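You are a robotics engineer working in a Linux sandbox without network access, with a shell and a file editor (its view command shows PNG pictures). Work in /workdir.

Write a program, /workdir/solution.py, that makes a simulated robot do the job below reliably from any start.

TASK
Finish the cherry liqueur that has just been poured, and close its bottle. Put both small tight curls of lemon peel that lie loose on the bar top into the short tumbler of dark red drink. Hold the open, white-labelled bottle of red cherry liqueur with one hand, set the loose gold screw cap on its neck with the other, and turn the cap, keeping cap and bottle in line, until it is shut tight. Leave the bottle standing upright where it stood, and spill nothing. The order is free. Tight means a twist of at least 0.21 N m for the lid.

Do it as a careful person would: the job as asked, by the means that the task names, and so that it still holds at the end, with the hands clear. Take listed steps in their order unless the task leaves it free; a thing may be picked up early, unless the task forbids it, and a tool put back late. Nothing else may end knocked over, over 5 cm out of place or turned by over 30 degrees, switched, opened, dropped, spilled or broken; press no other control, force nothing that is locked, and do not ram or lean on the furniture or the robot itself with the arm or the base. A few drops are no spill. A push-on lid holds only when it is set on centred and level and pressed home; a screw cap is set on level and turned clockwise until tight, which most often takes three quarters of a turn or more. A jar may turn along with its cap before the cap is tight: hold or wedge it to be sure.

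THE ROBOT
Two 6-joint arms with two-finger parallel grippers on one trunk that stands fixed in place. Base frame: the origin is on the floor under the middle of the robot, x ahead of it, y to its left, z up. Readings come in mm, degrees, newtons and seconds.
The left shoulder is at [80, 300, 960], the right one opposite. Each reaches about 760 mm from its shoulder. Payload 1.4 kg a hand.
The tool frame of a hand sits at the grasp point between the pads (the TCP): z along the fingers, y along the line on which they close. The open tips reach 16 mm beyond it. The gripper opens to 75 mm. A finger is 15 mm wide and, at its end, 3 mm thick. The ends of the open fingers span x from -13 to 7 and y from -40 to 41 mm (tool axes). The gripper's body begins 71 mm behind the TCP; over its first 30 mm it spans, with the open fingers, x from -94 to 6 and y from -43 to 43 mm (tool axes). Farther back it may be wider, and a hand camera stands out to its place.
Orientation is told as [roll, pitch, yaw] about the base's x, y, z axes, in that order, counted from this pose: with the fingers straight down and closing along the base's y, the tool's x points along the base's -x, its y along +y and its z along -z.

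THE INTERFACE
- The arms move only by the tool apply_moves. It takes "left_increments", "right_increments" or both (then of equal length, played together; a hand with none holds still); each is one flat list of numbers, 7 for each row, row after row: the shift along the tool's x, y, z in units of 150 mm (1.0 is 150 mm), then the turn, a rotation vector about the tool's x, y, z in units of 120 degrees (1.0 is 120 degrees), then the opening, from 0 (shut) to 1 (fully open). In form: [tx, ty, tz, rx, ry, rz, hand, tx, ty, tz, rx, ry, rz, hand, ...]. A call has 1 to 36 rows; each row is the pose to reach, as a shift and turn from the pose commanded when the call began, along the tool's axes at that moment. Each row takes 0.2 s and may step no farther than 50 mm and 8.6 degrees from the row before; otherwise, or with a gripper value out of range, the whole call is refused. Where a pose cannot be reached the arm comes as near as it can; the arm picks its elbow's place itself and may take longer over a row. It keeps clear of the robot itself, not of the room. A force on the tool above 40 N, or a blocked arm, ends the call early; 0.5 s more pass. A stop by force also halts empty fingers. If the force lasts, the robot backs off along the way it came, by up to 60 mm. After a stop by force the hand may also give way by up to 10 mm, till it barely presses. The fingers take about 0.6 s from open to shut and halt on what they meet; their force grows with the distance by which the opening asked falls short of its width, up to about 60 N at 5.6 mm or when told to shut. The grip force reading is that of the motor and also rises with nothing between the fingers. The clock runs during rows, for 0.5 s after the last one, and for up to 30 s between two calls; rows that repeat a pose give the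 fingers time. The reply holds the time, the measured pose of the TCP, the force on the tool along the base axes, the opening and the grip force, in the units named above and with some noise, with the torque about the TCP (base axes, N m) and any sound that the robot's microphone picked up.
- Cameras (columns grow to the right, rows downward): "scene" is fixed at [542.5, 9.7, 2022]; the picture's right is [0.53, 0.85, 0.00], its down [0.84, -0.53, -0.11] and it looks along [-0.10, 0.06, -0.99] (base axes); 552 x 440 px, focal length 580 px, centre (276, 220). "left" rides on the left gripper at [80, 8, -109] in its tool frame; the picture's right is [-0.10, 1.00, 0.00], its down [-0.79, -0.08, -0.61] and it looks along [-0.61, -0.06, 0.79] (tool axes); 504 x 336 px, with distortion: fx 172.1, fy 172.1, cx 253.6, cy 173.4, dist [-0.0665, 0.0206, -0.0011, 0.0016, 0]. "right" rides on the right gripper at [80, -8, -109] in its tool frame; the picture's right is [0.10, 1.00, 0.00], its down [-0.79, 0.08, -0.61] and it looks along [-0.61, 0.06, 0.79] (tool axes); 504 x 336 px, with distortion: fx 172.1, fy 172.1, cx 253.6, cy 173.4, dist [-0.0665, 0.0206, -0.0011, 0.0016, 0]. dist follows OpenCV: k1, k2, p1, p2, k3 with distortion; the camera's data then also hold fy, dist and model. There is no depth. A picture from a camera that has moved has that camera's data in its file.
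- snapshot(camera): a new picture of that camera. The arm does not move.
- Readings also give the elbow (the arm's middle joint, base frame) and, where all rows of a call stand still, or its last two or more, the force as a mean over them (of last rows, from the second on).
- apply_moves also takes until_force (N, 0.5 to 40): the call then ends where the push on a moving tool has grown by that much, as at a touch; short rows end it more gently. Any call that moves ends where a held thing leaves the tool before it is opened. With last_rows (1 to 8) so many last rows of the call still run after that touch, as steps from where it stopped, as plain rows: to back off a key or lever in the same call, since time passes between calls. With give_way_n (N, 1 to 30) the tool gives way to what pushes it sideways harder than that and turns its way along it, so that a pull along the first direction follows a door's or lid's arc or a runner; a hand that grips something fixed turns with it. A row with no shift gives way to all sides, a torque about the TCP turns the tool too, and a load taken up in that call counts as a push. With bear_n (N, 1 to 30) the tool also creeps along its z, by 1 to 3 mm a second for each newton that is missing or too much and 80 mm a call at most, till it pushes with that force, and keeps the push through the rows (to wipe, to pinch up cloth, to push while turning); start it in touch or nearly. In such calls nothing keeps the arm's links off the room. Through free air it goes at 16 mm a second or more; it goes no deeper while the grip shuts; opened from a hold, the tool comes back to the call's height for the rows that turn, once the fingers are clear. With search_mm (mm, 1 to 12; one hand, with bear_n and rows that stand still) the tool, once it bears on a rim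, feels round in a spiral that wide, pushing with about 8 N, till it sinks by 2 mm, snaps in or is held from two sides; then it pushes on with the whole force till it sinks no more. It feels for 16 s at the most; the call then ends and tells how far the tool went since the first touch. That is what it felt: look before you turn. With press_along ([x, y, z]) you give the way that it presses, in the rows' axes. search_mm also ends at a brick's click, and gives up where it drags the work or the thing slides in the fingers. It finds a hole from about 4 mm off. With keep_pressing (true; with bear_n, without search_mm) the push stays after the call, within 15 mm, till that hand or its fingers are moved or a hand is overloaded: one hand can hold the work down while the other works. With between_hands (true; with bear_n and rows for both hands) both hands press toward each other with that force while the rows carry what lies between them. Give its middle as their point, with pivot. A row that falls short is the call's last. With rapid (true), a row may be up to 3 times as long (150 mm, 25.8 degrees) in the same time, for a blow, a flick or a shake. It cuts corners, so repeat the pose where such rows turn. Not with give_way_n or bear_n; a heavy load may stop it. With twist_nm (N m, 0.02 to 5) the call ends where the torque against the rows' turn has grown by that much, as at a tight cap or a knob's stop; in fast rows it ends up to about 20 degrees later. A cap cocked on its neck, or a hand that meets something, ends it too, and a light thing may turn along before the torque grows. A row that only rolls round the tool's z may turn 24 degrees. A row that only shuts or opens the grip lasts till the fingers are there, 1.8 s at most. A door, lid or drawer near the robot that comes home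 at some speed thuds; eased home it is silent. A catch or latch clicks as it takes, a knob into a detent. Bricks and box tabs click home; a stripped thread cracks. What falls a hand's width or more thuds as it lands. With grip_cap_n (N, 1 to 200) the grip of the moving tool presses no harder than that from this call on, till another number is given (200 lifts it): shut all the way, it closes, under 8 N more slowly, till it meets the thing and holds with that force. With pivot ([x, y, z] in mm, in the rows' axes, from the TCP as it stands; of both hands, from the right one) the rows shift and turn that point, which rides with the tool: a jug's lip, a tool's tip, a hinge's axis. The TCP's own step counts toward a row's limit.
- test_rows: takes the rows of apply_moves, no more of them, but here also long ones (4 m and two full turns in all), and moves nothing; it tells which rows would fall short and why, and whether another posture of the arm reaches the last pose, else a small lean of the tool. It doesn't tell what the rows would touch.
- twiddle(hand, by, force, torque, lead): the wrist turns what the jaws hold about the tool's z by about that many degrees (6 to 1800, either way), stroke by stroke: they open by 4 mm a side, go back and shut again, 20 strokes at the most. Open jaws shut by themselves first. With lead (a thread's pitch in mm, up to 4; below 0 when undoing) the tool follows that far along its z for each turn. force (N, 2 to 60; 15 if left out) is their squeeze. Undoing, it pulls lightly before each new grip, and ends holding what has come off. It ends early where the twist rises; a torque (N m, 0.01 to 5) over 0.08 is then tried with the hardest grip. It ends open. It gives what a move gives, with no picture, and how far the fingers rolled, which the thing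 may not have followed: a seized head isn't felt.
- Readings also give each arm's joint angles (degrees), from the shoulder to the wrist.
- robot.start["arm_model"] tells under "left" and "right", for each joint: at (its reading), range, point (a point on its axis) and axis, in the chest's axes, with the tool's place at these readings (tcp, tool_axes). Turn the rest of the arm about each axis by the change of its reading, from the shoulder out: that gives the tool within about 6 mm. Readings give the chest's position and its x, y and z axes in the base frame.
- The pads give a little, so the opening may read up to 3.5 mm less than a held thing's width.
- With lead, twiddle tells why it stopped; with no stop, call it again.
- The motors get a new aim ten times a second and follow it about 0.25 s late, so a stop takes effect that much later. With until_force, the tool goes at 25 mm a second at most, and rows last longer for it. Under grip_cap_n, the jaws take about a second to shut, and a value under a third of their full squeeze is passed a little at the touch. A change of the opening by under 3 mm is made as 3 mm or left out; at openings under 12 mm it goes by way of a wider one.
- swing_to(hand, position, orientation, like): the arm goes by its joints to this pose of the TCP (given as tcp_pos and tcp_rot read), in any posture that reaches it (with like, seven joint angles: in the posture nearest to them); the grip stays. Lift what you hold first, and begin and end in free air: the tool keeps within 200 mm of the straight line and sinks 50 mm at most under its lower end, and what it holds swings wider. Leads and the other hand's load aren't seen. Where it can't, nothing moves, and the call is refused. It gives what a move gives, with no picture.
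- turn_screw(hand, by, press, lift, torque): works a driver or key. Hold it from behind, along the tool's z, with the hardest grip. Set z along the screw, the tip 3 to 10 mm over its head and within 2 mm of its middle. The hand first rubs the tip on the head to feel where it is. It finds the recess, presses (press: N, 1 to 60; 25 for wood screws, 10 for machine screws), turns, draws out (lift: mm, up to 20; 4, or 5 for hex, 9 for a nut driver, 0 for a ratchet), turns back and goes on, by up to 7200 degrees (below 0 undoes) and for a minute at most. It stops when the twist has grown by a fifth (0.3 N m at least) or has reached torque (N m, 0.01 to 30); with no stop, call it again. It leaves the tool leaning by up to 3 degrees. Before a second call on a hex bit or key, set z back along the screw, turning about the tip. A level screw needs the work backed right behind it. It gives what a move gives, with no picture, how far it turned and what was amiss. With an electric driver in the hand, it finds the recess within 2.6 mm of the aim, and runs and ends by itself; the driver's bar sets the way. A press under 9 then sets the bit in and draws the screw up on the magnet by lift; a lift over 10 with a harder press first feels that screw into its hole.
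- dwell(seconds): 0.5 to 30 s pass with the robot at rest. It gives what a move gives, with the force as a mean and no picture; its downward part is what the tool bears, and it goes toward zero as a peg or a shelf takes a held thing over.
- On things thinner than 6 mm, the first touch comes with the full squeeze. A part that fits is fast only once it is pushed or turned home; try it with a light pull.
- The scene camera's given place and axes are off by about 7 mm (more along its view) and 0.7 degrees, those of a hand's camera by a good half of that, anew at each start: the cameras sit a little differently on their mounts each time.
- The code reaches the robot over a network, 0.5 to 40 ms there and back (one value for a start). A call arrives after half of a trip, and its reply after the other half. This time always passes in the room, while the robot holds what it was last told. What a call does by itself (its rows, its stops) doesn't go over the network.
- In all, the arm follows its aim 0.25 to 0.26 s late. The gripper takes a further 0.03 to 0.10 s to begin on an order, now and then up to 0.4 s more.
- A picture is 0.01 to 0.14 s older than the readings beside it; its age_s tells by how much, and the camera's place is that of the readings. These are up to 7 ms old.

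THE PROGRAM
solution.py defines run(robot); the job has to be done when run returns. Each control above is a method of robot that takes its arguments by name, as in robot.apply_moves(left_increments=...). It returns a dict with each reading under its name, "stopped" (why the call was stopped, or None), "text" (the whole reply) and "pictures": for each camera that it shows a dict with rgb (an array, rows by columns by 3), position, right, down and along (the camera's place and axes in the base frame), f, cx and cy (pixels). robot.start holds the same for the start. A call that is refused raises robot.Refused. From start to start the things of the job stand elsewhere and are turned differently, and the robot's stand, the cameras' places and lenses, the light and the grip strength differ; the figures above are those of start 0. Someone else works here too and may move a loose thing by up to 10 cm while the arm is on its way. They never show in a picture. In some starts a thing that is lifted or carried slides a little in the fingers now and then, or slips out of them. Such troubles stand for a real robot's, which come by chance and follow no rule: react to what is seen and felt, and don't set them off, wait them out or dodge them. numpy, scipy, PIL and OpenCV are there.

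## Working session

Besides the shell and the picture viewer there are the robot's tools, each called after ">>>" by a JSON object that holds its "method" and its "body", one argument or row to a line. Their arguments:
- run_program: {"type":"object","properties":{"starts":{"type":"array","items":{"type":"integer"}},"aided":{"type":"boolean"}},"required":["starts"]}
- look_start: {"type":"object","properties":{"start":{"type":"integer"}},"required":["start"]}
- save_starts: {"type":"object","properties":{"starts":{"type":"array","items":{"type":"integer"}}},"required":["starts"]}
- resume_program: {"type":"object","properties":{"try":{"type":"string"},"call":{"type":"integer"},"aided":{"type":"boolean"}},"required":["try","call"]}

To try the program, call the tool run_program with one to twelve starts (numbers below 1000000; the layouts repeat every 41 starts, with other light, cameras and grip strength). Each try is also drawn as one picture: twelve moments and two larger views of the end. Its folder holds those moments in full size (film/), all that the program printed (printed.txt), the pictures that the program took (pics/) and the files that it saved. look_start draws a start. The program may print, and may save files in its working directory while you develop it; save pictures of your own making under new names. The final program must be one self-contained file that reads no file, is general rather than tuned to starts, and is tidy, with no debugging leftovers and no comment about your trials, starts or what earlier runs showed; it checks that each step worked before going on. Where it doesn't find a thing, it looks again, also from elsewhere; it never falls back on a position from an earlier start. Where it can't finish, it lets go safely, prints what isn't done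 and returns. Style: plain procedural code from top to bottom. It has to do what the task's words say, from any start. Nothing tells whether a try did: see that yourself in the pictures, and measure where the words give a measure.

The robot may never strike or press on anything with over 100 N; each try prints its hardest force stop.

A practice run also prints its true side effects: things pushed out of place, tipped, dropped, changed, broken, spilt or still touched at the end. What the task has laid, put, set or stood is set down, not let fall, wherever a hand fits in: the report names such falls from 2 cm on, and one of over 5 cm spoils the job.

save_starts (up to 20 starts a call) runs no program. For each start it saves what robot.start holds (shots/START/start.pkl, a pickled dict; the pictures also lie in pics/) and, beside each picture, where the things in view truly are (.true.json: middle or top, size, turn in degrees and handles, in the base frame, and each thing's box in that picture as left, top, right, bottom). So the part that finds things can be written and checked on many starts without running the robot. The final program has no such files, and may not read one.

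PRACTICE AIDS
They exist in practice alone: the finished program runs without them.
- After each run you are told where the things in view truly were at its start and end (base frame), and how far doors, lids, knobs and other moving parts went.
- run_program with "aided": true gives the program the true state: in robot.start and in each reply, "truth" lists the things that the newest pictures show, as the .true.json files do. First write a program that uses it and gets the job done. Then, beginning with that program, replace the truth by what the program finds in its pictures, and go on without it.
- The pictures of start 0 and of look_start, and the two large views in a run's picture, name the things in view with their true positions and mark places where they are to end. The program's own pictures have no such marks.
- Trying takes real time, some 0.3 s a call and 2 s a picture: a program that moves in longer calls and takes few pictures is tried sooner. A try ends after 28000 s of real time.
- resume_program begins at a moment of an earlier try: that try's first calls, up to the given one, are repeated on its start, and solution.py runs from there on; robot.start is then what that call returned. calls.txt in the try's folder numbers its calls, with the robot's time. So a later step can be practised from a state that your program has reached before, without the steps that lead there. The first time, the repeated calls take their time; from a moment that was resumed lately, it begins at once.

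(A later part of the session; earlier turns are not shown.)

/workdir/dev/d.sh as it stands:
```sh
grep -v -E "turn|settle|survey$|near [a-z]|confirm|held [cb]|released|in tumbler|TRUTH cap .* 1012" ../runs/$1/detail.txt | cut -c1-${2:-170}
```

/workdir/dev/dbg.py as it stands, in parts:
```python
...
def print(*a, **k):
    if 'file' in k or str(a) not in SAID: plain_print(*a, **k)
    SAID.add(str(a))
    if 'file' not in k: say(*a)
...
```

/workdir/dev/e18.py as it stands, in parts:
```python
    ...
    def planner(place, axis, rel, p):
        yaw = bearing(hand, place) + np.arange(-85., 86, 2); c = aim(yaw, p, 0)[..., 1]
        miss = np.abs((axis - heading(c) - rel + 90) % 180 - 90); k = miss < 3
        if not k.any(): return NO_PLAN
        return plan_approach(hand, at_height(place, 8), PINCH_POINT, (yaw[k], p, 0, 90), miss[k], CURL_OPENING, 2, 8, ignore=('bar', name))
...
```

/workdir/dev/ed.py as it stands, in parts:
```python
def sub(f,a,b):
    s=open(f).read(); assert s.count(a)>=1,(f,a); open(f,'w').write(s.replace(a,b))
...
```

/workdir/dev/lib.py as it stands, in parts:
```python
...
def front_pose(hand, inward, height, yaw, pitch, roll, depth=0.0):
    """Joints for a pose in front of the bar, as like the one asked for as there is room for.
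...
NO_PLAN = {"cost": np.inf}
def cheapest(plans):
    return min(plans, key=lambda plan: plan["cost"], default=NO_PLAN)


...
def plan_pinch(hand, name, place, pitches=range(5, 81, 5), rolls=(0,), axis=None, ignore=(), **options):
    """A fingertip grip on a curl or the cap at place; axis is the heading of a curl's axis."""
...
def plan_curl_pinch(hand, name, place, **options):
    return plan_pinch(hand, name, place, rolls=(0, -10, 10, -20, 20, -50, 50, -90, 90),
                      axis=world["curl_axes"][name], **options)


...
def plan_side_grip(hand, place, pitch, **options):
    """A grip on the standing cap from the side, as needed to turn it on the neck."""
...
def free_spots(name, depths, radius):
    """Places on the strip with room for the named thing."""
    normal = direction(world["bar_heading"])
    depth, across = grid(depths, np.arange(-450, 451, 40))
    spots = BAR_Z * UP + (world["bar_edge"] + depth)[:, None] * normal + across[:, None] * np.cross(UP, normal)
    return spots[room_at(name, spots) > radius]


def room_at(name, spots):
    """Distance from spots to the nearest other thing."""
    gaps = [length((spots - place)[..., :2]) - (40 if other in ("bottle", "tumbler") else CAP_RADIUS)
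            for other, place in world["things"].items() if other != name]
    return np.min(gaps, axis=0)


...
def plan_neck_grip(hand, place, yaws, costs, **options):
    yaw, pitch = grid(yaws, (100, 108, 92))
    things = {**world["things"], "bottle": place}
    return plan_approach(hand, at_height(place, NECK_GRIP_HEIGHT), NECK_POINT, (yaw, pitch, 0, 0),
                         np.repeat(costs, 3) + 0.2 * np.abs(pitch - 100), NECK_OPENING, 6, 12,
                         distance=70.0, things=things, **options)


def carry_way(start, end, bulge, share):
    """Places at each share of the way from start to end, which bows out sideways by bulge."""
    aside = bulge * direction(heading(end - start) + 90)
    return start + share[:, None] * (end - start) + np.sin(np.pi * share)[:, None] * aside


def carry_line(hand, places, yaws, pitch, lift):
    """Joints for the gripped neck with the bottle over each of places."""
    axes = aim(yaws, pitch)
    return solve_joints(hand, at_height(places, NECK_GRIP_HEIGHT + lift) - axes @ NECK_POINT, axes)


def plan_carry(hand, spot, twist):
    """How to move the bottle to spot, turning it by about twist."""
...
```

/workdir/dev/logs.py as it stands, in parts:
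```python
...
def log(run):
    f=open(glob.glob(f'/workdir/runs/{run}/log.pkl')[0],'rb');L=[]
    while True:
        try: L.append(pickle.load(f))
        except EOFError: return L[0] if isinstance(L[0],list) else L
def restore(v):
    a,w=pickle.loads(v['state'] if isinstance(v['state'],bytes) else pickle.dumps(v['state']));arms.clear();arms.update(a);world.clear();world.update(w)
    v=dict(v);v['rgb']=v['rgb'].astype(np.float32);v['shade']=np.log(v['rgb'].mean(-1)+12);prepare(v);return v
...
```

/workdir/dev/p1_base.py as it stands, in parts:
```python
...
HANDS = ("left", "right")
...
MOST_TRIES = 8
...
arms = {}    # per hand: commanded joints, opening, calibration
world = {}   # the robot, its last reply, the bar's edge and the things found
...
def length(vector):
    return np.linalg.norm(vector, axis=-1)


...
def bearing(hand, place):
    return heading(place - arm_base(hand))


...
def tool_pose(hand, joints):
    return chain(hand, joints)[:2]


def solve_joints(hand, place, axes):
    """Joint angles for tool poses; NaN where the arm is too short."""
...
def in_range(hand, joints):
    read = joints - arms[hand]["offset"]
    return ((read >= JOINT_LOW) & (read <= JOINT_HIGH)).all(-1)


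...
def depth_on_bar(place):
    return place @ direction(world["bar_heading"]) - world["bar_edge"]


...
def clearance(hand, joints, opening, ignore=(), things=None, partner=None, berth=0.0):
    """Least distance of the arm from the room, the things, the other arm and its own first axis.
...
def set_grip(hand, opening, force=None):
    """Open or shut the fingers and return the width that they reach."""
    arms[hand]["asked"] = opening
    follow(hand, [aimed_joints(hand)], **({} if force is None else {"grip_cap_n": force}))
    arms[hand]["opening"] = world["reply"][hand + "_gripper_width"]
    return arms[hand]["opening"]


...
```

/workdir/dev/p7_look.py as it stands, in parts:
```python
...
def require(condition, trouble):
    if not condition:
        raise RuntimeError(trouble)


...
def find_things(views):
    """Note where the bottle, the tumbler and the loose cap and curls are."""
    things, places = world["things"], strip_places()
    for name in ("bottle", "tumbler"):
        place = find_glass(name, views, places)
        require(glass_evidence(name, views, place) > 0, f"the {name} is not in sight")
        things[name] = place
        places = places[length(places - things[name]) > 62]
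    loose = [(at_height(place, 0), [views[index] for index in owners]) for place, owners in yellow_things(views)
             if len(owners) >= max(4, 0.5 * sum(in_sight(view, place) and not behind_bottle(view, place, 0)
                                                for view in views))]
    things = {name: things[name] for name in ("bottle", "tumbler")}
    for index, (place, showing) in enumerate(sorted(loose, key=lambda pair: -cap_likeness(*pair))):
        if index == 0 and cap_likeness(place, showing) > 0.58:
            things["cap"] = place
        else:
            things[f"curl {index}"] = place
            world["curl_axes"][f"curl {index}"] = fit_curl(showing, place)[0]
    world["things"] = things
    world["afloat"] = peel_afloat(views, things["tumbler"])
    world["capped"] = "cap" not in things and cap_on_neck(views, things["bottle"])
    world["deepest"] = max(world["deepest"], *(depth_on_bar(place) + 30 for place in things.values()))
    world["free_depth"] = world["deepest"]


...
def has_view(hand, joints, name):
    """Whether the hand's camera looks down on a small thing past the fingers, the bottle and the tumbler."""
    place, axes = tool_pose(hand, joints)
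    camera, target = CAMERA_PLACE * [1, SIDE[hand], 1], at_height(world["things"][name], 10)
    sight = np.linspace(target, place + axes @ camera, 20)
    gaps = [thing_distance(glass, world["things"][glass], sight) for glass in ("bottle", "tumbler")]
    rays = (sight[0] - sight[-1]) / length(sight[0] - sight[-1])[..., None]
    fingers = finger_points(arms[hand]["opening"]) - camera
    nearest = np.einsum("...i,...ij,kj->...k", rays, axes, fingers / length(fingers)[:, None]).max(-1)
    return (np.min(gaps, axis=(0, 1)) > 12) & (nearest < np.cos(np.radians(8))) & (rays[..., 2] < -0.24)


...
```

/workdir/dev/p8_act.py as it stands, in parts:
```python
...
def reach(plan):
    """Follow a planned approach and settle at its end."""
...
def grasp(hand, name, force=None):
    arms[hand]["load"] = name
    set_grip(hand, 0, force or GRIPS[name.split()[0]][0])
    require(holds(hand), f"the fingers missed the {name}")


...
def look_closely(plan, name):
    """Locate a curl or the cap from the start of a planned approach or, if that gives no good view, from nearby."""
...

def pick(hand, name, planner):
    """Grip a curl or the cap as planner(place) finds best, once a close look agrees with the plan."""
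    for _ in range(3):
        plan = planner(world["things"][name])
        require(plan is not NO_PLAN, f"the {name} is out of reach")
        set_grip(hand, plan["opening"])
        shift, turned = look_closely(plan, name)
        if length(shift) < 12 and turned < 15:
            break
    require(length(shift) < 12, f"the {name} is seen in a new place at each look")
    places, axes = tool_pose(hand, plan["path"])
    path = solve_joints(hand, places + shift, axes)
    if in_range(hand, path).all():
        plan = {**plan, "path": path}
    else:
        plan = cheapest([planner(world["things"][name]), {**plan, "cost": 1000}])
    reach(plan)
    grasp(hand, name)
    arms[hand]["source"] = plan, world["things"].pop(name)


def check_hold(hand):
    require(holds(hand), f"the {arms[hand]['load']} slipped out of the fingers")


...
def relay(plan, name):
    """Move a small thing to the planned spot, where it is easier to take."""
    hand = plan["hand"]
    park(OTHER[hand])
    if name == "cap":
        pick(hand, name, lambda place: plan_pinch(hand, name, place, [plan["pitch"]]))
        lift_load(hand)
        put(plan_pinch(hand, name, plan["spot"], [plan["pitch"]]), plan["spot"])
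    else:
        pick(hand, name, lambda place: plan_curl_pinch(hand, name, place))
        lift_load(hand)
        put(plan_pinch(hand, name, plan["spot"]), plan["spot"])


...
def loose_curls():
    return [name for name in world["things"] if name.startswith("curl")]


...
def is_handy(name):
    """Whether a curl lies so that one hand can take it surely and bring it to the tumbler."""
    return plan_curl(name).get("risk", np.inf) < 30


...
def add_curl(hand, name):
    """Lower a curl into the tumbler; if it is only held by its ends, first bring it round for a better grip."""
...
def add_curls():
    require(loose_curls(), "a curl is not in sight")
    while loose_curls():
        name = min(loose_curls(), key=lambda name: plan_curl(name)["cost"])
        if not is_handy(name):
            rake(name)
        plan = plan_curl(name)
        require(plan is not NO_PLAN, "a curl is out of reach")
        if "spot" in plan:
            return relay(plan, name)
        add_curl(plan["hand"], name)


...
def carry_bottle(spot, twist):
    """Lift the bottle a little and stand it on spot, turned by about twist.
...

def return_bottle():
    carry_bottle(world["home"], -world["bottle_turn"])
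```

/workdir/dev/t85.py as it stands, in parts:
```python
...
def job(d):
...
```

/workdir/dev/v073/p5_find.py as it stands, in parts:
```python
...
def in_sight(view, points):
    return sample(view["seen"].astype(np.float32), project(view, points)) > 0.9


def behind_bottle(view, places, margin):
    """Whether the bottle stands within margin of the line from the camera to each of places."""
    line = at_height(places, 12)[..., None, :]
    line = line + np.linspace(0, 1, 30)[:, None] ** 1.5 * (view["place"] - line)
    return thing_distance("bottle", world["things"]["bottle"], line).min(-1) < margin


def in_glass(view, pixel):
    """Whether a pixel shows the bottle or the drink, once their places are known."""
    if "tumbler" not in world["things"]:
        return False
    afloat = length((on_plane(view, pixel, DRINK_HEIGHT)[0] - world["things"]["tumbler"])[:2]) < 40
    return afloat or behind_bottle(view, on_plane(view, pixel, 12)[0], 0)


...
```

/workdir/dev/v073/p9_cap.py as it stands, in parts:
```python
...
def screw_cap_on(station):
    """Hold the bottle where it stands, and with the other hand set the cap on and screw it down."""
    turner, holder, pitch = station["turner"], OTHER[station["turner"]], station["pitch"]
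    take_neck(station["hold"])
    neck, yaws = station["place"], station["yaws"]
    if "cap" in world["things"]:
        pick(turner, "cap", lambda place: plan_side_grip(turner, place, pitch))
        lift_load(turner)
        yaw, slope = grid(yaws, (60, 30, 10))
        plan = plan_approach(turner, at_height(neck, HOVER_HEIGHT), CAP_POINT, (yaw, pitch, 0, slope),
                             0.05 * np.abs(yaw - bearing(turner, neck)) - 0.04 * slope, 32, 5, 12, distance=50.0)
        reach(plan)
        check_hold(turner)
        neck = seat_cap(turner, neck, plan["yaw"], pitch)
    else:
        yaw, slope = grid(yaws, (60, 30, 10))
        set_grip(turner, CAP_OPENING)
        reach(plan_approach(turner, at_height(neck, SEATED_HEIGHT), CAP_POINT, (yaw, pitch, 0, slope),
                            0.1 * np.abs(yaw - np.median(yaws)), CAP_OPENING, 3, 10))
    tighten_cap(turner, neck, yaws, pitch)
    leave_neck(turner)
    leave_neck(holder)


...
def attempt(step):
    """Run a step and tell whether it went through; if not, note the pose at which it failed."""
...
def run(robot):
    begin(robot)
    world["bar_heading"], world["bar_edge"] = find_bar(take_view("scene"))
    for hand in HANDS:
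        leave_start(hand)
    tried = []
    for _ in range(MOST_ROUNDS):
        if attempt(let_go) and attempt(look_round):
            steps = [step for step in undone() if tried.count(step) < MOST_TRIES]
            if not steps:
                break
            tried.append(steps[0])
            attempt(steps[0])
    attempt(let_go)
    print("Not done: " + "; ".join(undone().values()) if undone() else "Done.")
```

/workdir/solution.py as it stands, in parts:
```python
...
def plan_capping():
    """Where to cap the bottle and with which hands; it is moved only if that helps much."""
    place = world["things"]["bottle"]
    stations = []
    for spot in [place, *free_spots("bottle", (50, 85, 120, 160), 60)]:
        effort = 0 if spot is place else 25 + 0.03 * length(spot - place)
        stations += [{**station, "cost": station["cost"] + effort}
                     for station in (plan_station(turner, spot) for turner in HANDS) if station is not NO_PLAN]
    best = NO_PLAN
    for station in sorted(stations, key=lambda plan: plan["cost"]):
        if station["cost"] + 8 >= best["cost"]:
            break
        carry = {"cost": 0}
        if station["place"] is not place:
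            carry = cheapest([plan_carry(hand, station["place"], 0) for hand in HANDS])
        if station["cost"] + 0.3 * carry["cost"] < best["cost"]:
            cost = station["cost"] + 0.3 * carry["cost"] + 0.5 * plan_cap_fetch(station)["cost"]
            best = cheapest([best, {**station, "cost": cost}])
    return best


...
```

```bash
cd /workdir/dev; python3 - <<'E'
from ed import *
sub('p7_look.py','''             if len(owners) >= max(4, 0.5 * sum(in_sight(view, place) and not behind_bottle(view, place, 0)
                                                for view in views))]
''','''             if len(owners) >= max(2, 1 + 0.42 * sum(could_show(view, place) for view in views))]
''')
sub('p5_find.py','''def in_glass(view, pixel):''','''def could_show(view, place):
    return in_sight(view, place[None]).all() and not behind_bottle(view, place, 0)


def in_glass(view, pixel):''')
s=open('p8_act.py').read()
a=s.index('def pick(hand, name, planner):'); b=s.index('def check_hold(hand):')
s=s[:a]+'''def sight(name, planner):
    """The grip on a curl or the cap that planner(place) finds best, once a close look agrees with it."""
    for _ in range(3):
        plan = planner(world["things"][name])
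        if plan is NO_PLAN:
            return plan
        hand = plan["hand"]
        set_grip(hand, plan["opening"])
        shift, turned = look_closely(plan, name)
        if length(shift) < 12 and turned < 15:
            break
    require(length(shift) < 12, f"the {name} is seen in a new place at each look")
    places, axes = tool_pose(hand, plan["path"])
    path = solve_joints(hand, places + shift, axes)
    if in_range(hand, path).all():
        return {**plan, "path": path}
    return cheapest([planner(world["things"][name]), {**plan, "cost": 1000}])


def pick(plan, name):
    reach(plan)
    grasp(plan["hand"], name)
    arms[plan["hand"]]["source"] = plan, world["things"].pop(name)


'''+s[b:]
open('p8_act.py','w').write(s)
sub('p8_act.py','''        pick(hand, name, lambda place: plan_pinch(hand, name, place, [plan["pitch"]]))''','''        pick(sight(name, lambda place: plan_pinch(hand, name, place, [plan["pitch"]])), name)''')
sub('p8_act.py','''        pick(hand, name, lambda place: plan_curl_pinch(hand, name, place))
        lift_load''','''        pick(sight(name, lambda place: plan_curl_pinch(hand, name, place)), name)
        lift_load''')
sub('p9_cap.py','''pick(turner, "cap", lambda place: plan_side_grip(turner, place, pitch))''','''pick(sight("cap", lambda place: plan_side_grip(turner, place, pitch)), "cap")''')
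sub('p8_act.py','''    pick(hand, name, lambda place: plan_curl_pinch(hand, name, place))
    if width''','''    plan = sight(name, lambda place: plan_curl_pinch(hand, name, place))
    if plan is NO_PLAN:
        return
    pick(plan, name)
    if width''')
sub('p8_act.py','''    while loose_curls():
        name = min(loose_curls(), key=lambda name: plan_curl(name)["cost"])
        if not is_handy(name):
            rake(name)
        plan = plan_curl(name)
        require(plan is not NO_PLAN, "a curl is out of reach")
        if "spot" in plan:
            return relay(plan, name)
        add_curl(plan["hand"], name)
''','''    for _ in range(MOST_TRIES):
        name = min(loose_curls(), key=lambda name: plan_curl(name)["cost"])
        if not is_handy(name):
            rake(name)
        plan = plan_curl(name)
        if plan is NO_PLAN:
            return move_bottle_from(world["things"][name])
        if "spot" in plan:
            return relay(plan, name)
        add_curl(plan["hand"], name)
        if not loose_curls():
            return
''')
sub('p8_act.py','''def return_bottle():''','''def move_bottle_from(curl):
    """Stand the bottle farther from a curl that it keeps the hands from."""
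    bottle = world["things"]["bottle"]
    require(length(bottle - curl) < 130, "a curl is out of reach")
    spots = free_spots("bottle", (60, 100, 140, 180), 60)
    for spot in sorted(spots[length(spots - curl) > 160], key=lambda spot: length(spot - bottle))[:15]:
        if any(plan_carry(hand, spot, 0) is not NO_PLAN for hand in HANDS):
            return carry_bottle(spot, 0)
    raise RuntimeError("the bottle cannot be moved away from a curl")


def return_bottle():''')
sub('p9_cap.py','''            tried.append(steps[0])
            attempt(steps[0])
''','''            tried.append(min(steps, key=lambda step: (step is return_bottle, tried.count(step) // 4)))
            attempt(tried[-1])
''')
E
sh mk.sh; python3 lint.py; cat > c28.py <<'E'

real_plan_curl = plan_curl
def plan_curl(name):
    if world['home'] is None and length(world['things'][name] - world['things']['bottle']) < 130: return NO_PLAN
    return real_plan_curl(name)
real_rake = rake
def rake(name):
    if world['home'] is not None or length(world['things'][name] - world['things']['bottle']) >= 130: real_rake(name)
E
sh mk.sh dbg.py c28.py
```

```text
has_view shadows {'sight'}
unused function run
undefined set()
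long [] lines 1858
```

>>> {"method": "run_program", "body": {
  "starts": [809,826,620],
  "aided": true
}}

```text
start 809: the program ran to its end; ended at 835 s after 447 calls; force stops 0; side effects: none; picture: runs/076_start809/film.png
truly, at the start (base frame, mm): lemon twist middle [612.0, -98.0, 928.0], turned -145.0 degrees; tumbler middle [500.0, -72.0, 966.0], turned -142.0 degrees; lemon twist middle [492.0, 153.0, 928.0], turned -162.0 degrees; liqueur bottle middle [428.0, 136.0, 1046.0], turned 95.0 degrees; lid middle [500.0, 250.0, 931.0], turned 90.0 degrees; middle bar drawer middle [553.0, -200.0, 771.0], slid to 0.0 (shut 0.0, open 320.0); left bar drawer middle [553.0, 490.0, 771.0], slid to 0.0 (shut 0.0, open 320.0); lemon juice bottle middle [720.0, -406.0, 1014.0], turned 100.0 degrees; lemon juice bottle stopper middle [721.0, -370.0, 1029.0], turned to -157.3 degrees (shut 0.0, open 180.0)
truly, at the end (base frame, mm): tumbler middle [500.0, -72.0, 966.0], turned -141.0 degrees; lemon twist middle [492.0, 153.0, 928.0], turned -162.0 degrees; liqueur bottle middle [427.0, 136.0, 1046.0], turned 95.0 degrees; lid middle [427.0, 136.0, 1165.0], turned 164.0 degrees; left bar drawer middle [553.0, 490.0, 771.0], slid to 0.0 (shut 0.0, open 320.0)
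truly, parts that move: middle bar drawer slides from 0 (shut) to 320 (open) mm: 0 at the start, 0 to 0 on the way, 0 at the end; left bar drawer slides from 0 (shut) to 320 (open) mm: 0 at the start, 0 to 0 on the way, 0 at the end; lemon juice bottle stopper turns from 0 (shut) to 180 (open) degrees: -157.3 at the start, -157.3 to -157.3 on the way, -157.3 at the end; lemon juice bottle lever turns from 0 (shut) to 135 (open) degrees: 24.3 at the start, 24.3 to 24.3 on the way, 24.3 at the end; lemon juice bottle bail turns from 0 (shut) to 170 (open) degrees: 168.1 at the start, 168.1 to 168.1 on the way, 168.1 at the end; honey syrup bottle stopper turns from 0 (shut) to 180 (open) degrees: -63.8 at the start, -63.8 to -63.8 on the way, -63.8 at the end; honey syrup bottle lever turns from 0 (shut) to 135 (open) degrees: 25 at the start, 25 to 25 on the way, 25 at the end; empty swing-top bottle stopper turns from 0 (shut) to 180 (open) degrees: 0 at the start, 0 to 0 on the way, 0 at the end
Trouble: the bottle cannot be moved away from a curl
Not done: the curls are not both in the drink

start 826: the program ran to its end; ended at 858 s after 423 calls; force stops 0; side effects: none; picture: runs/076_start826/film.png
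truly, at the start (base frame, mm): lemon twist middle [660.0, -199.0, 928.0], turned 117.0 degrees; tumbler middle [527.0, -108.0, 966.0], turned -19.0 degrees; lemon twist middle [603.0, 60.0, 928.0], turned -57.0 degrees; liqueur bottle middle [533.0, 129.0, 1046.0], turned 54.0 degrees; lid middle [600.0, 300.0, 931.0], turned 90.0 degrees; middle bar drawer middle [653.0, -150.0, 771.0], slid to 0.0 (shut 0.0, open 320.0); left bar drawer middle [653.0, 540.0, 771.0], slid to 0.0 (shut 0.0, open 320.0); lemon juice bottle middle [820.0, -356.0, 1014.0], turned 100.0 degrees; lemon juice bottle stopper middle [821.0, -320.0, 1029.0], turned to -157.3 degrees (shut 0.0, open 180.0)
truly, at the end (base frame, mm): tumbler middle [527.0, -108.0, 966.0], turned -19.0 degrees; lemon twist middle [531.0, -85.0, 940.0], turned -13.0 degrees; liqueur bottle middle [532.0, 133.0, 1046.0], turned 62.0 degrees; lid middle [532.0, 133.0, 1165.0], turned -155.0 degrees
truly, parts that move: middle bar drawer slides from 0 (shut) to 320 (open) mm: 0 at the start, 0 to 0 on the way, 0 at the end; left bar drawer slides from 0 (shut) to 320 (open) mm: 0 at the start, 0 to 0 on the way, 0 at the end; lemon juice bottle stopper turns from 0 (shut) to 180 (open) degrees: -157.3 at the start, -157.3 to -157.3 on the way, -157.3 at the end; lemon juice bottle bail turns from 0 (shut) to 170 (open) degrees: 168.1 at the start, 168.1 to 168.1 on the way, 168.1 at the end; lemon juice bottle lever turns from 0 (shut) to 135 (open) degrees: 24.3 at the start, 24.3 to 24.3 on the way, 24.3 at the end; honey syrup bottle stopper turns from 0 (shut) to 180 (open) degrees: -63.8 at the start, -63.8 to -63.8 on the way, -63.8 at the end; honey syrup bottle lever turns from 0 (shut) to 135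 (open) degrees: 25 at the start, 25 to 25 on the way, 25 at the end; honey syrup bottle bail turns from 0 (shut) to 170 (open) degrees: 160.2 at the start, 160.2 to 160.2 on the way, 160.2 at the end
Trouble: the cap is not in sight
Done.

start 620: the program ran to its end; ended at 855 s after 414 calls; force stops 0; side effects: none; picture: runs/076_start620/film.png
truly, at the start (base frame, mm): lemon twist middle [493.0, -255.0, 928.0], turned -5.0 degrees; tumbler middle [493.0, -92.0, 966.0], turned -132.0 degrees; lemon twist middle [546.0, 1.0, 928.0], turned -39.0 degrees; liqueur bottle middle [668.0, 7.0, 1046.0], turned 86.0 degrees; lid middle [500.0, 250.0, 931.0], turned 90.0 degrees; middle bar drawer middle [553.0, -200.0, 771.0], slid to 0.0 (shut 0.0, open 320.0); left bar drawer middle [553.0, 490.0, 771.0], slid to 0.0 (shut 0.0, open 320.0); lemon juice bottle middle [720.0, -406.0, 1014.0], turned 100.0 degrees; lemon juice bottle stopper middle [721.0, -370.0, 1029.0], turned to -157.3 degrees (shut 0.0, open 180.0)
truly, at the end (base frame, mm): tumbler middle [493.0, -92.0, 966.0], turned -132.0 degrees; lemon twist middle [480.0, -101.0, 940.0], turned -46.0 degrees; liqueur bottle middle [663.0, 4.0, 1046.0], turned 83.0 degrees; left bar drawer middle [553.0, 490.0, 771.0], slid to 0.0 (shut 0.0, open 320.0)
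truly, parts that move: middle bar drawer slides from 0 (shut) to 320 (open) mm: 0 at the start, 0 to 0 on the way, 0 at the end; left bar drawer slides from 0 (shut) to 320 (open) mm: 0 at the start, 0 to 0 on the way, 0 at the end; lemon juice bottle stopper turns from 0 (shut) to 180 (open) degrees: -157.3 at the start, -157.3 to -157.3 on the way, -157.3 at the end; lemon juice bottle lever turns from 0 (shut) to 135 (open) degrees: 24.3 at the start, 24.3 to 24.3 on the way, 24.3 at the end; lemon juice bottle bail turns from 0 (shut) to 170 (open) degrees: 168.1 at the start, 168.1 to 168.1 on the way, 168.1 at the end; honey syrup bottle lever turns from 0 (shut) to 135 (open) degrees: 25 at the start, 25 to 25 on the way, 25 at the end; honey syrup bottle bail turns from 0 (shut) to 170 (open) degrees: 160.2 at the start, 160.2 to 160.2 on the way, 160.2 at the end; honey syrup bottle stopper turns from 0 (shut) to 180 (open) degrees: -63.8 at the start, -63.8 to -63.8 on the way, -63.8 at the end
Trouble: the bottle slipped in the fingers
Done.
```

```bash
cd /workdir/dev; for s in 809 826 620; do echo == $s; sh d.sh 076_start$s 170 | grep -v -E "^\[1 0\]|evidence|grasp cap|seek|seated|hover|TRUTH curl" | awk 'NR<=26'; done
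```

```text
== 809
[36 59]   found {'bottle': [-3.0, 2.0], 'tumbler': [-3.0, 2.0], 'cap': [3.0, 1.0], 'curl 1': [-4.0, 4.0], 'curl 2': [4.0, 8.0]} capped False
[40 74]   locate curl 1 right err [-4.9  1.6] old [-3.7  4.3] axis 35.0
[44 83]   locate curl 1 right err [-3.6  3. ] old [-4.9  1.6] axis 35.0
[49 97]   grasp curl 1 right w 15.1 F 6.2 tcp [604.4 -97.3 934. ] rel 87 pitch 45
[69 137] Trouble: the bottle cannot be moved away from a curl
[100 192]   found {'bottle': [0.0, 2.0], 'tumbler': [-3.0, 2.0], 'cap': [3.0, 2.0], 'curl 1': [5.0, 6.0]} capped False
[100 192] Trouble: the bottle cannot be moved away from a curl
[131 245]   found {'bottle': [-2.0, 2.0], 'tumbler': [-4.0, 1.0], 'cap': [4.0, 2.0], 'curl 1': [2.0, 6.0]} capped False
[131 245] Trouble: the bottle cannot be moved away from a curl
[162 300]   found {'bottle': [-2.0, 1.0], 'tumbler': [-3.0, 2.0], 'cap': [4.0, 1.0], 'curl 1': [2.0, 6.0]} capped False
[162 300] Trouble: the bottle cannot be moved away from a curl
[193 355]   found {'bottle': [-2.0, 2.0], 'tumbler': [-4.0, 1.0], 'cap': [2.0, 2.0], 'curl 1': [1.0, 4.0]} capped False
[197 364]   locate cap left err [-0.2 -0.4] old [2.  1.8] axis None
[211 397]    TRUTH cap [431. 270. 931.  92.   0.]
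[217 406]   grasp bottle right w 26.5 F 58.4 tcp [ 425.9  134.  1109.4]
[220 410]   locate cap left err [ 0.4 -0.3] old [0.6 0.7] axis None
[229 433]    TRUTH cap [ 423.  138. 1195.   75.    6.]
[236 456]    TRUTH cap [ 424.  136. 1170.   75.    5.]
[298 569]    TRUTH cap [ 427.  136. 1165.  164.    0.]
[323 616]   found {'bottle': [-3.0, 1.0], 'tumbler': [-4.0, 3.0], 'curl 0': [1.0, 4.0]} capped True
[323 616] Trouble: the bottle cannot be moved away from a curl
[354 671]   found {'bottle': [-1.0, 2.0], 'tumbler': [-3.0, 2.0], 'curl 0': [4.0, 5.0]} capped True
[354 671] Trouble: the bottle cannot be moved away from a curl
[385 726]   found {'bottle': [-2.0, 2.0], 'tumbler': [-2.0, 4.0], 'curl 0': [2.0, 5.0]} capped True
[385 726] Trouble: the bottle cannot be moved away from a curl
[416 780]   found {'bottle': [-3.0, 1.0], 'tumbler': [-3.0, 1.0], 'curl 0': [-1.0, 6.0]} capped True
== 826
[36 56]   found {'bottle': [1.0, 1.0], 'tumbler': [-2.0, -1.0], 'cap': [3.0, 1.0], 'curl 1': [3.0, 1.0], 'curl 2': [0.0, 1.0]} capped False
[40 66]   locate curl 2 right err [-0.9  1.2] old [0.4 1.2] axis 120.0
[44 77]   grasp curl 2 right w 22.7 F 7.8 tcp [ 655.3 -197.4  934.4] rel 27 pitch 45
[48 88]   drag True [ 589.4 -254.8  920. ] 180.0
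[52 95]   locate curl 2 right err [-0.5  1.8] old [-3.6 -0.8] axis 0.0
[56 106]   grasp curl 2 right w 15.0 F 7.4 tcp [ 588.8 -252.1  935.1] rel 92 pitch 35
[77 144]   grasp bottle left w 26.0 F 59.2 tcp [ 530.8  131.7 1110.2]
[87 169]    TRUTH bottle [ 534.  225. 1046.   53.    0.]
[112 209]   found {'bottle': [3.0, 1.0], 'tumbler': [-3.0, -0.0], 'cap': [6.0, 0.0], 'curl 1': [3.0, 1.0]} capped False
[116 222]   locate curl 1 left err [ 2.2 -2. ] old [2.8 1.2] axis 125.0
[122 239]   grasp curl 1 left w 23.3 F 3.1 tcp [600.5  57.6 935.2] rel 47 pitch 45
[126 247]   drag True [575.6  62.8 920. ] 155.0
[130 255]   locate curl 1 left err [ 1.9 -0.1] old [3.6 1.8] axis 155.0
[136 272]   grasp curl 1 left w 15.4 F 5.4 tcp [570.4  61.8 936.1] rel 96 pitch 40
[182 355]   found {'bottle': [1.0, 1.0], 'tumbler': [-3.0, 0.0]} capped False
[182 355] Trouble: the cap is not in sight
[213 408]   found {'bottle': [1.0, 1.0], 'tumbler': [-3.0, -1.0], 'cap': [4.0, 1.0]} capped False
[217 417]   locate cap left err [ 0.1 -0.3] old [4.1 1. ] axis None
[232 454]    TRUTH cap [535. 350. 931. 126.   0.]
[243 477]   grasp bottle right w 26.8 F 59.5 tcp [ 535.3  221.9 1110.7]
[246 481]   locate cap left err [-0.  -0.7] old [-1.8 -0.3] axis None
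[257 510]    TRUTH cap [ 533.  224. 1197.  112.    0.]
[283 594]    TRUTH cap [ 530.  227. 1169.  113.    1.]
[378 769]   found {'bottle': [-0.0, 2.0], 'tumbler': [-4.0, -1.0]} capped True
[388 788]   grasp bottle left w 26.2 F 58.5 tcp [ 530.   227.9 1108.2]
[398 813]    TRUTH cap [ 532.  133. 1165. -155.    0.]
== 620
[36 59]   found {'bottle': [0.0, -1.0], 'tumbler': [-2.0, 0.0], 'cap': [2.0, -0.0], 'curl 1': [-2.0, 1.0], 'curl 2': [3.0, -1.0]} capped False
[40 69]   locate curl 1 right err [ 0.1 -1. ] old [-1.7  0.5] axis 175.0
[44 81]   grasp curl 1 right w 15.1 F 6.2 tcp [ 490.3 -255.3  935.7] rel 97 pitch 25
[70 134]   grasp bottle left w 26.6 F 50.7 tcp [ 663.7    7.5 1108.8]
[71 138]   STOP left stopped in row 13 (left hand): the held thing left the tool; the comma F [0.5, 0.5, 0.3] q [ 25.9  27.4  89.7 -49.3 103.8  -3.7]
[71 138] Trouble: the bottle slipped in the fingers
[79 153]    TRUTH bottle [ 656.   34. 1046.   87.    0.]
[104 196]   found {'bottle': [2.0, -1.0], 'tumbler': [-2.0, -0.0], 'cap': [2.0, -0.0], 'curl 1': [1.0, 0.0]} capped False
[108 207]   locate curl 1 left err [-1.9 -3. ] old [1.1 0.1] axis 140.0
[114 225]   grasp curl 1 left w 15.1 F 5.9 tcp [540.6   0.2 935.1] rel 93 pitch 40
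[158 307]   found {'bottle': [-1.0, -1.0], 'tumbler': [-2.0, 0.0], 'cap': [3.0, 1.0]} capped False
[173 340]   grasp bottle left w 26.4 F 50.3 tcp [ 650.2   35.3 1107.6]
[183 365]    TRUTH bottle [ 541.   33. 1046.   87.    0.]
[208 410]   found {'bottle': [1.0, 0.0], 'tumbler': [-2.0, -0.0], 'cap': [2.0, 0.0]} capped False
[212 419]   locate cap left err [-0.8 -1.9] old [1.7 0. ] axis None
[227 453]    TRUTH cap [436.  72. 931.  69.   0.]
[236 468]   grasp bottle left w 26.6 F 50.1 tcp [ 539.6   37.3 1110.5]
[239 475]   locate cap right err [2.3 1.7] old [-2.  -1.9] axis None
[252 513]    TRUTH cap [ 537.   34. 1198.   68.    0.]
[264 552]    TRUTH cap [ 542.   32. 1169.   67.    0.]
[364 747]   found {'bottle': [1.0, -5.0], 'tumbler': [-4.0, -1.0]} capped True
[379 779]   grasp bottle right w 26.2 F 50.4 tcp [ 537.3   28.7 1108.4]
[389 808]    TRUTH bottle [ 663.    4. 1046.   83.    0.]
[393 816]    TRUTH cap [ 663.    4. 1165.  151.    0.]
[414 855]   found {'bottle': [-3.0, -1.0], 'tumbler': [-2.0, -0.0]} capped True
[414 855] Done.
```

```bash
cd /workdir/dev; sed -i 's/\bsight = np.linspace/line = np.linspace/; s/world\["things"\]\[glass\], sight)/world["things"][glass], line)/; s/rays = (sight\[0\] - sight\[-1\]) \/ length(sight\[0\] - sight\[-1\])/rays = (line[0] - line[-1]) \/ length(line[0] - line[-1])/' p7_look.py; sh mk.sh; python3 lint.py; cat > t86.py <<'E'
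from t85 import *
for r in job('/workdir/runs/076_start826/log.pkl'): print(r)
L=log('076_start809'); v=[v for v in L if v['call']>100][0]; restore(v)
for h in HANDS:
    g=front_pose(h,-60,130,10,25,0,depth=-150); arms[h]['command']=g-arms[h]['offset']
b=world['things']['bottle']; c=world['things']['curl 1']; print(b,depth_on_bar(b),c)
spots=free_spots('bottle',(50,85,120,160),50)
for s in sorted(spots[length(spots-c)>140],key=lambda s:length(s-b))[:8]: print(s,int(length(s-c)),int(room_at('bottle',s)),[round(plan_carry(h,s,0)['cost'],0) for h in HANDS])
E
python3 t86.py
```

```text
unused function run
undefined set()
long [] lines 1858
('076_start826', 36, True, 13, 13, 182, [660.0, -198.0], True)
('076_start826', 36, True, 8, 9, 124, [603.0, 301.0], True)
('076_start826', 36, True, 8, 8, 128, [606.0, 61.0], True)
('076_start826', 112, True, 11, 11, 127, [606.0, 61.0], True)
('076_start826', 112, True, 4, 4, 127, [606.0, 300.0], False)
('076_start826', 112, True, 2, 5, 130, [609.0, 321.0], False)
('076_start826', 112, False, 2, 5, 289, [768.0, 644.0], False)
('076_start826', 182, True, 3, 5, 127, [606.0, 302.0], False)
('076_start826', 213, True, 6, 6, 125, [604.0, 301.0], False)
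[428.3 137.6 920. ] 51.49369975742445 [496.6 159.2 920. ]
[427.   30.7 920. ] 146 82 [inf, inf]
[427.   -9.3 920. ] 182 52 [inf, inf]
[426.5 310.7 920. ] 166 80 [inf, inf]
[461.5 310.7 920. ] 155 56 [inf, inf]
[536.5 310.8 920. ] 156 52 [inf, inf]
[426.5 350.7 920. ] 203 108 [inf, inf]
[461.5 350.7 920. ] 194 91 [inf, inf]
[496.5 350.8 920. ] 191 83 [inf, inf]
```

```bash
cd /workdir/dev; cat > t86.py <<'E'
from logs import *
L=log('076_start809'); v=[v for v in L if v['call']>100][0]; restore(v)
for h in HANDS:
    g=front_pose(h,-60,130,10,25,0,depth=-150); arms[h]['command']=g-arms[h]['offset']
b=world['things']['bottle']
for s in (np.array([427,30.7,920]),np.array([427,350.7,920])):
  share=np.linspace(0,1,20)
  for bulge in (0,25,-25):
    way=carry_way(b,s,bulge,share); print(bulge,room_at('bottle',way).min().round(),room_at('bottle',way[[0,-1]]).round(),depth_on_bar(way).min().round())
  for h in HANDS:
    for sw in (0,-15,15,-30,30,-45,45):
        yaw=bearing(h,b)+sw; g=plan_neck_grip(h,b,[yaw],[0]); ch=np.arange(-60.,61,10); e=plan_neck_grip(h,s,yaw+ch,0.25*abs(ch))
        t=''
        if g is not NO_PLAN and e is not NO_PLAN:
            line=carry_line(h,carry_way(b,s,0,share),yaw+share*(e['yaw']-yaw),g['pitch'],20); t=(in_range(h,line).all(),clearance(h,line,25,ignore=('bottle',)).min().round())
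        print(h,sw,round(g['cost'],0),round(e['cost'],0),t,end=' | ')
    print()
E
python3 t86.py
```

```text
0 56.0 [56. 83.] 50.0
25 53.0 [56. 83.] 50.0
-25 56.0 [56. 83.] 26.0
left 0 inf inf  | left -15 inf inf  | left 15 inf inf  | left -30 inf inf  | left 30 inf inf  | left -45 inf inf  | left 45 inf inf  | 
right 0 inf inf  | right -15 inf inf  | right 15 inf inf  | right -30 inf inf  | right 30 inf inf  | right -45 inf inf  | right 45 inf inf  | 
0 52.0 [ 56. 109.] 51.0
25 56.0 [ 56. 109.] 26.0
-25 34.0 [ 56. 109.] 51.0
left 0 inf inf  | left -15 inf inf  | left 15 inf inf  | left -30 inf inf  | left 30 inf inf  | left -45 inf inf  | left 45 inf inf  | 
right 0 inf inf  | right -15 inf inf  | right 15 inf inf  | right -30 inf inf  | right 30 inf inf  | right -45 inf inf  | right 45 inf inf  | 
```

```bash
cd /workdir/dev; sed -i "s/^b=world\['things'\]\['bottle'\]/world['free_depth']=world['deepest']; b=world['things']['bottle']/" t86.py; python3 t86.py
```

```text
0 56.0 [56. 83.] 50.0
25 53.0 [56. 83.] 50.0
-25 56.0 [56. 83.] 26.0
left 0 0.0 0.0 (np.True_, np.float64(95.0)) | left -15 0.0 0.0 (np.True_, np.float64(91.0)) | left 15 0.0 0.0 (np.True_, np.float64(98.0)) | left -30 1.0 0.0 (np.True_, np.float64(89.0)) | left 30 1.0 2.0 (np.True_, np.float64(100.0)) | left -45 inf 0.0  | left 45 inf 7.0  | 
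right 0 0.0 0.0 (np.True_, np.float64(73.0)) | right -15 0.0 0.0 (np.True_, np.float64(92.0)) | right 15 0.0 0.0 (np.True_, np.float64(50.0)) | right -30 0.0 0.0 (np.True_, np.float64(79.0)) | right 30 0.0 1.0 (np.True_, np.float64(25.0)) | right -45 2.0 0.0 (np.True_, np.float64(65.0)) | right 45 inf 5.0  | 
0 52.0 [ 56. 109.] 51.0
25 56.0 [ 56. 109.] 26.0
-25 34.0 [ 56. 109.] 51.0
left 0 0.0 2.0 (np.True_, np.float64(95.0)) | left -15 0.0 7.0 (np.True_, np.float64(91.0)) | left 15 0.0 0.0 (np.True_, np.float64(98.0)) | left -30 1.0 10.0 (np.True_, np.float64(89.0)) | left 30 1.0 0.0 (np.True_, np.float64(100.0)) | left -45 inf 14.0  | left 45 inf 0.0  | 
right 0 0.0 2.0 (np.True_, np.float64(42.0)) | right -15 0.0 5.0 (np.False_, np.float64(nan)) | right 15 0.0 1.0 (np.True_, np.float64(67.0)) | right -30 0.0 9.0 (np.True_, np.float64(42.0)) | right 30 0.0 4.0 (np.False_, np.float64(nan)) | right -45 2.0 12.0 (np.False_, np.float64(nan)) | right 45 inf 7.0  | 
```

```bash
cd /workdir/dev; python3 - <<'E'
from ed import *
sub('p8_act.py','free_spots("bottle", (60, 100, 140, 180), 60)','free_spots("bottle", (50, 85, 120, 160), 60)')
sub('p8_act.py','length(spots - curl) > 160','length(spots - curl) > 135')
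sub('p7_look.py','max(2, 1 + 0.42 *','max(2, 0.8 + 0.42 *')
E
sh mk.sh; python3 lint.py; mkdir -p v077; cp p[0-9]_*.py v077/; md5sum ../solution.py
```

```text
unused function run
undefined set()
long [] lines 1858
2a80f088394f6fd6248aafb63dabf014  ../solution.py
```

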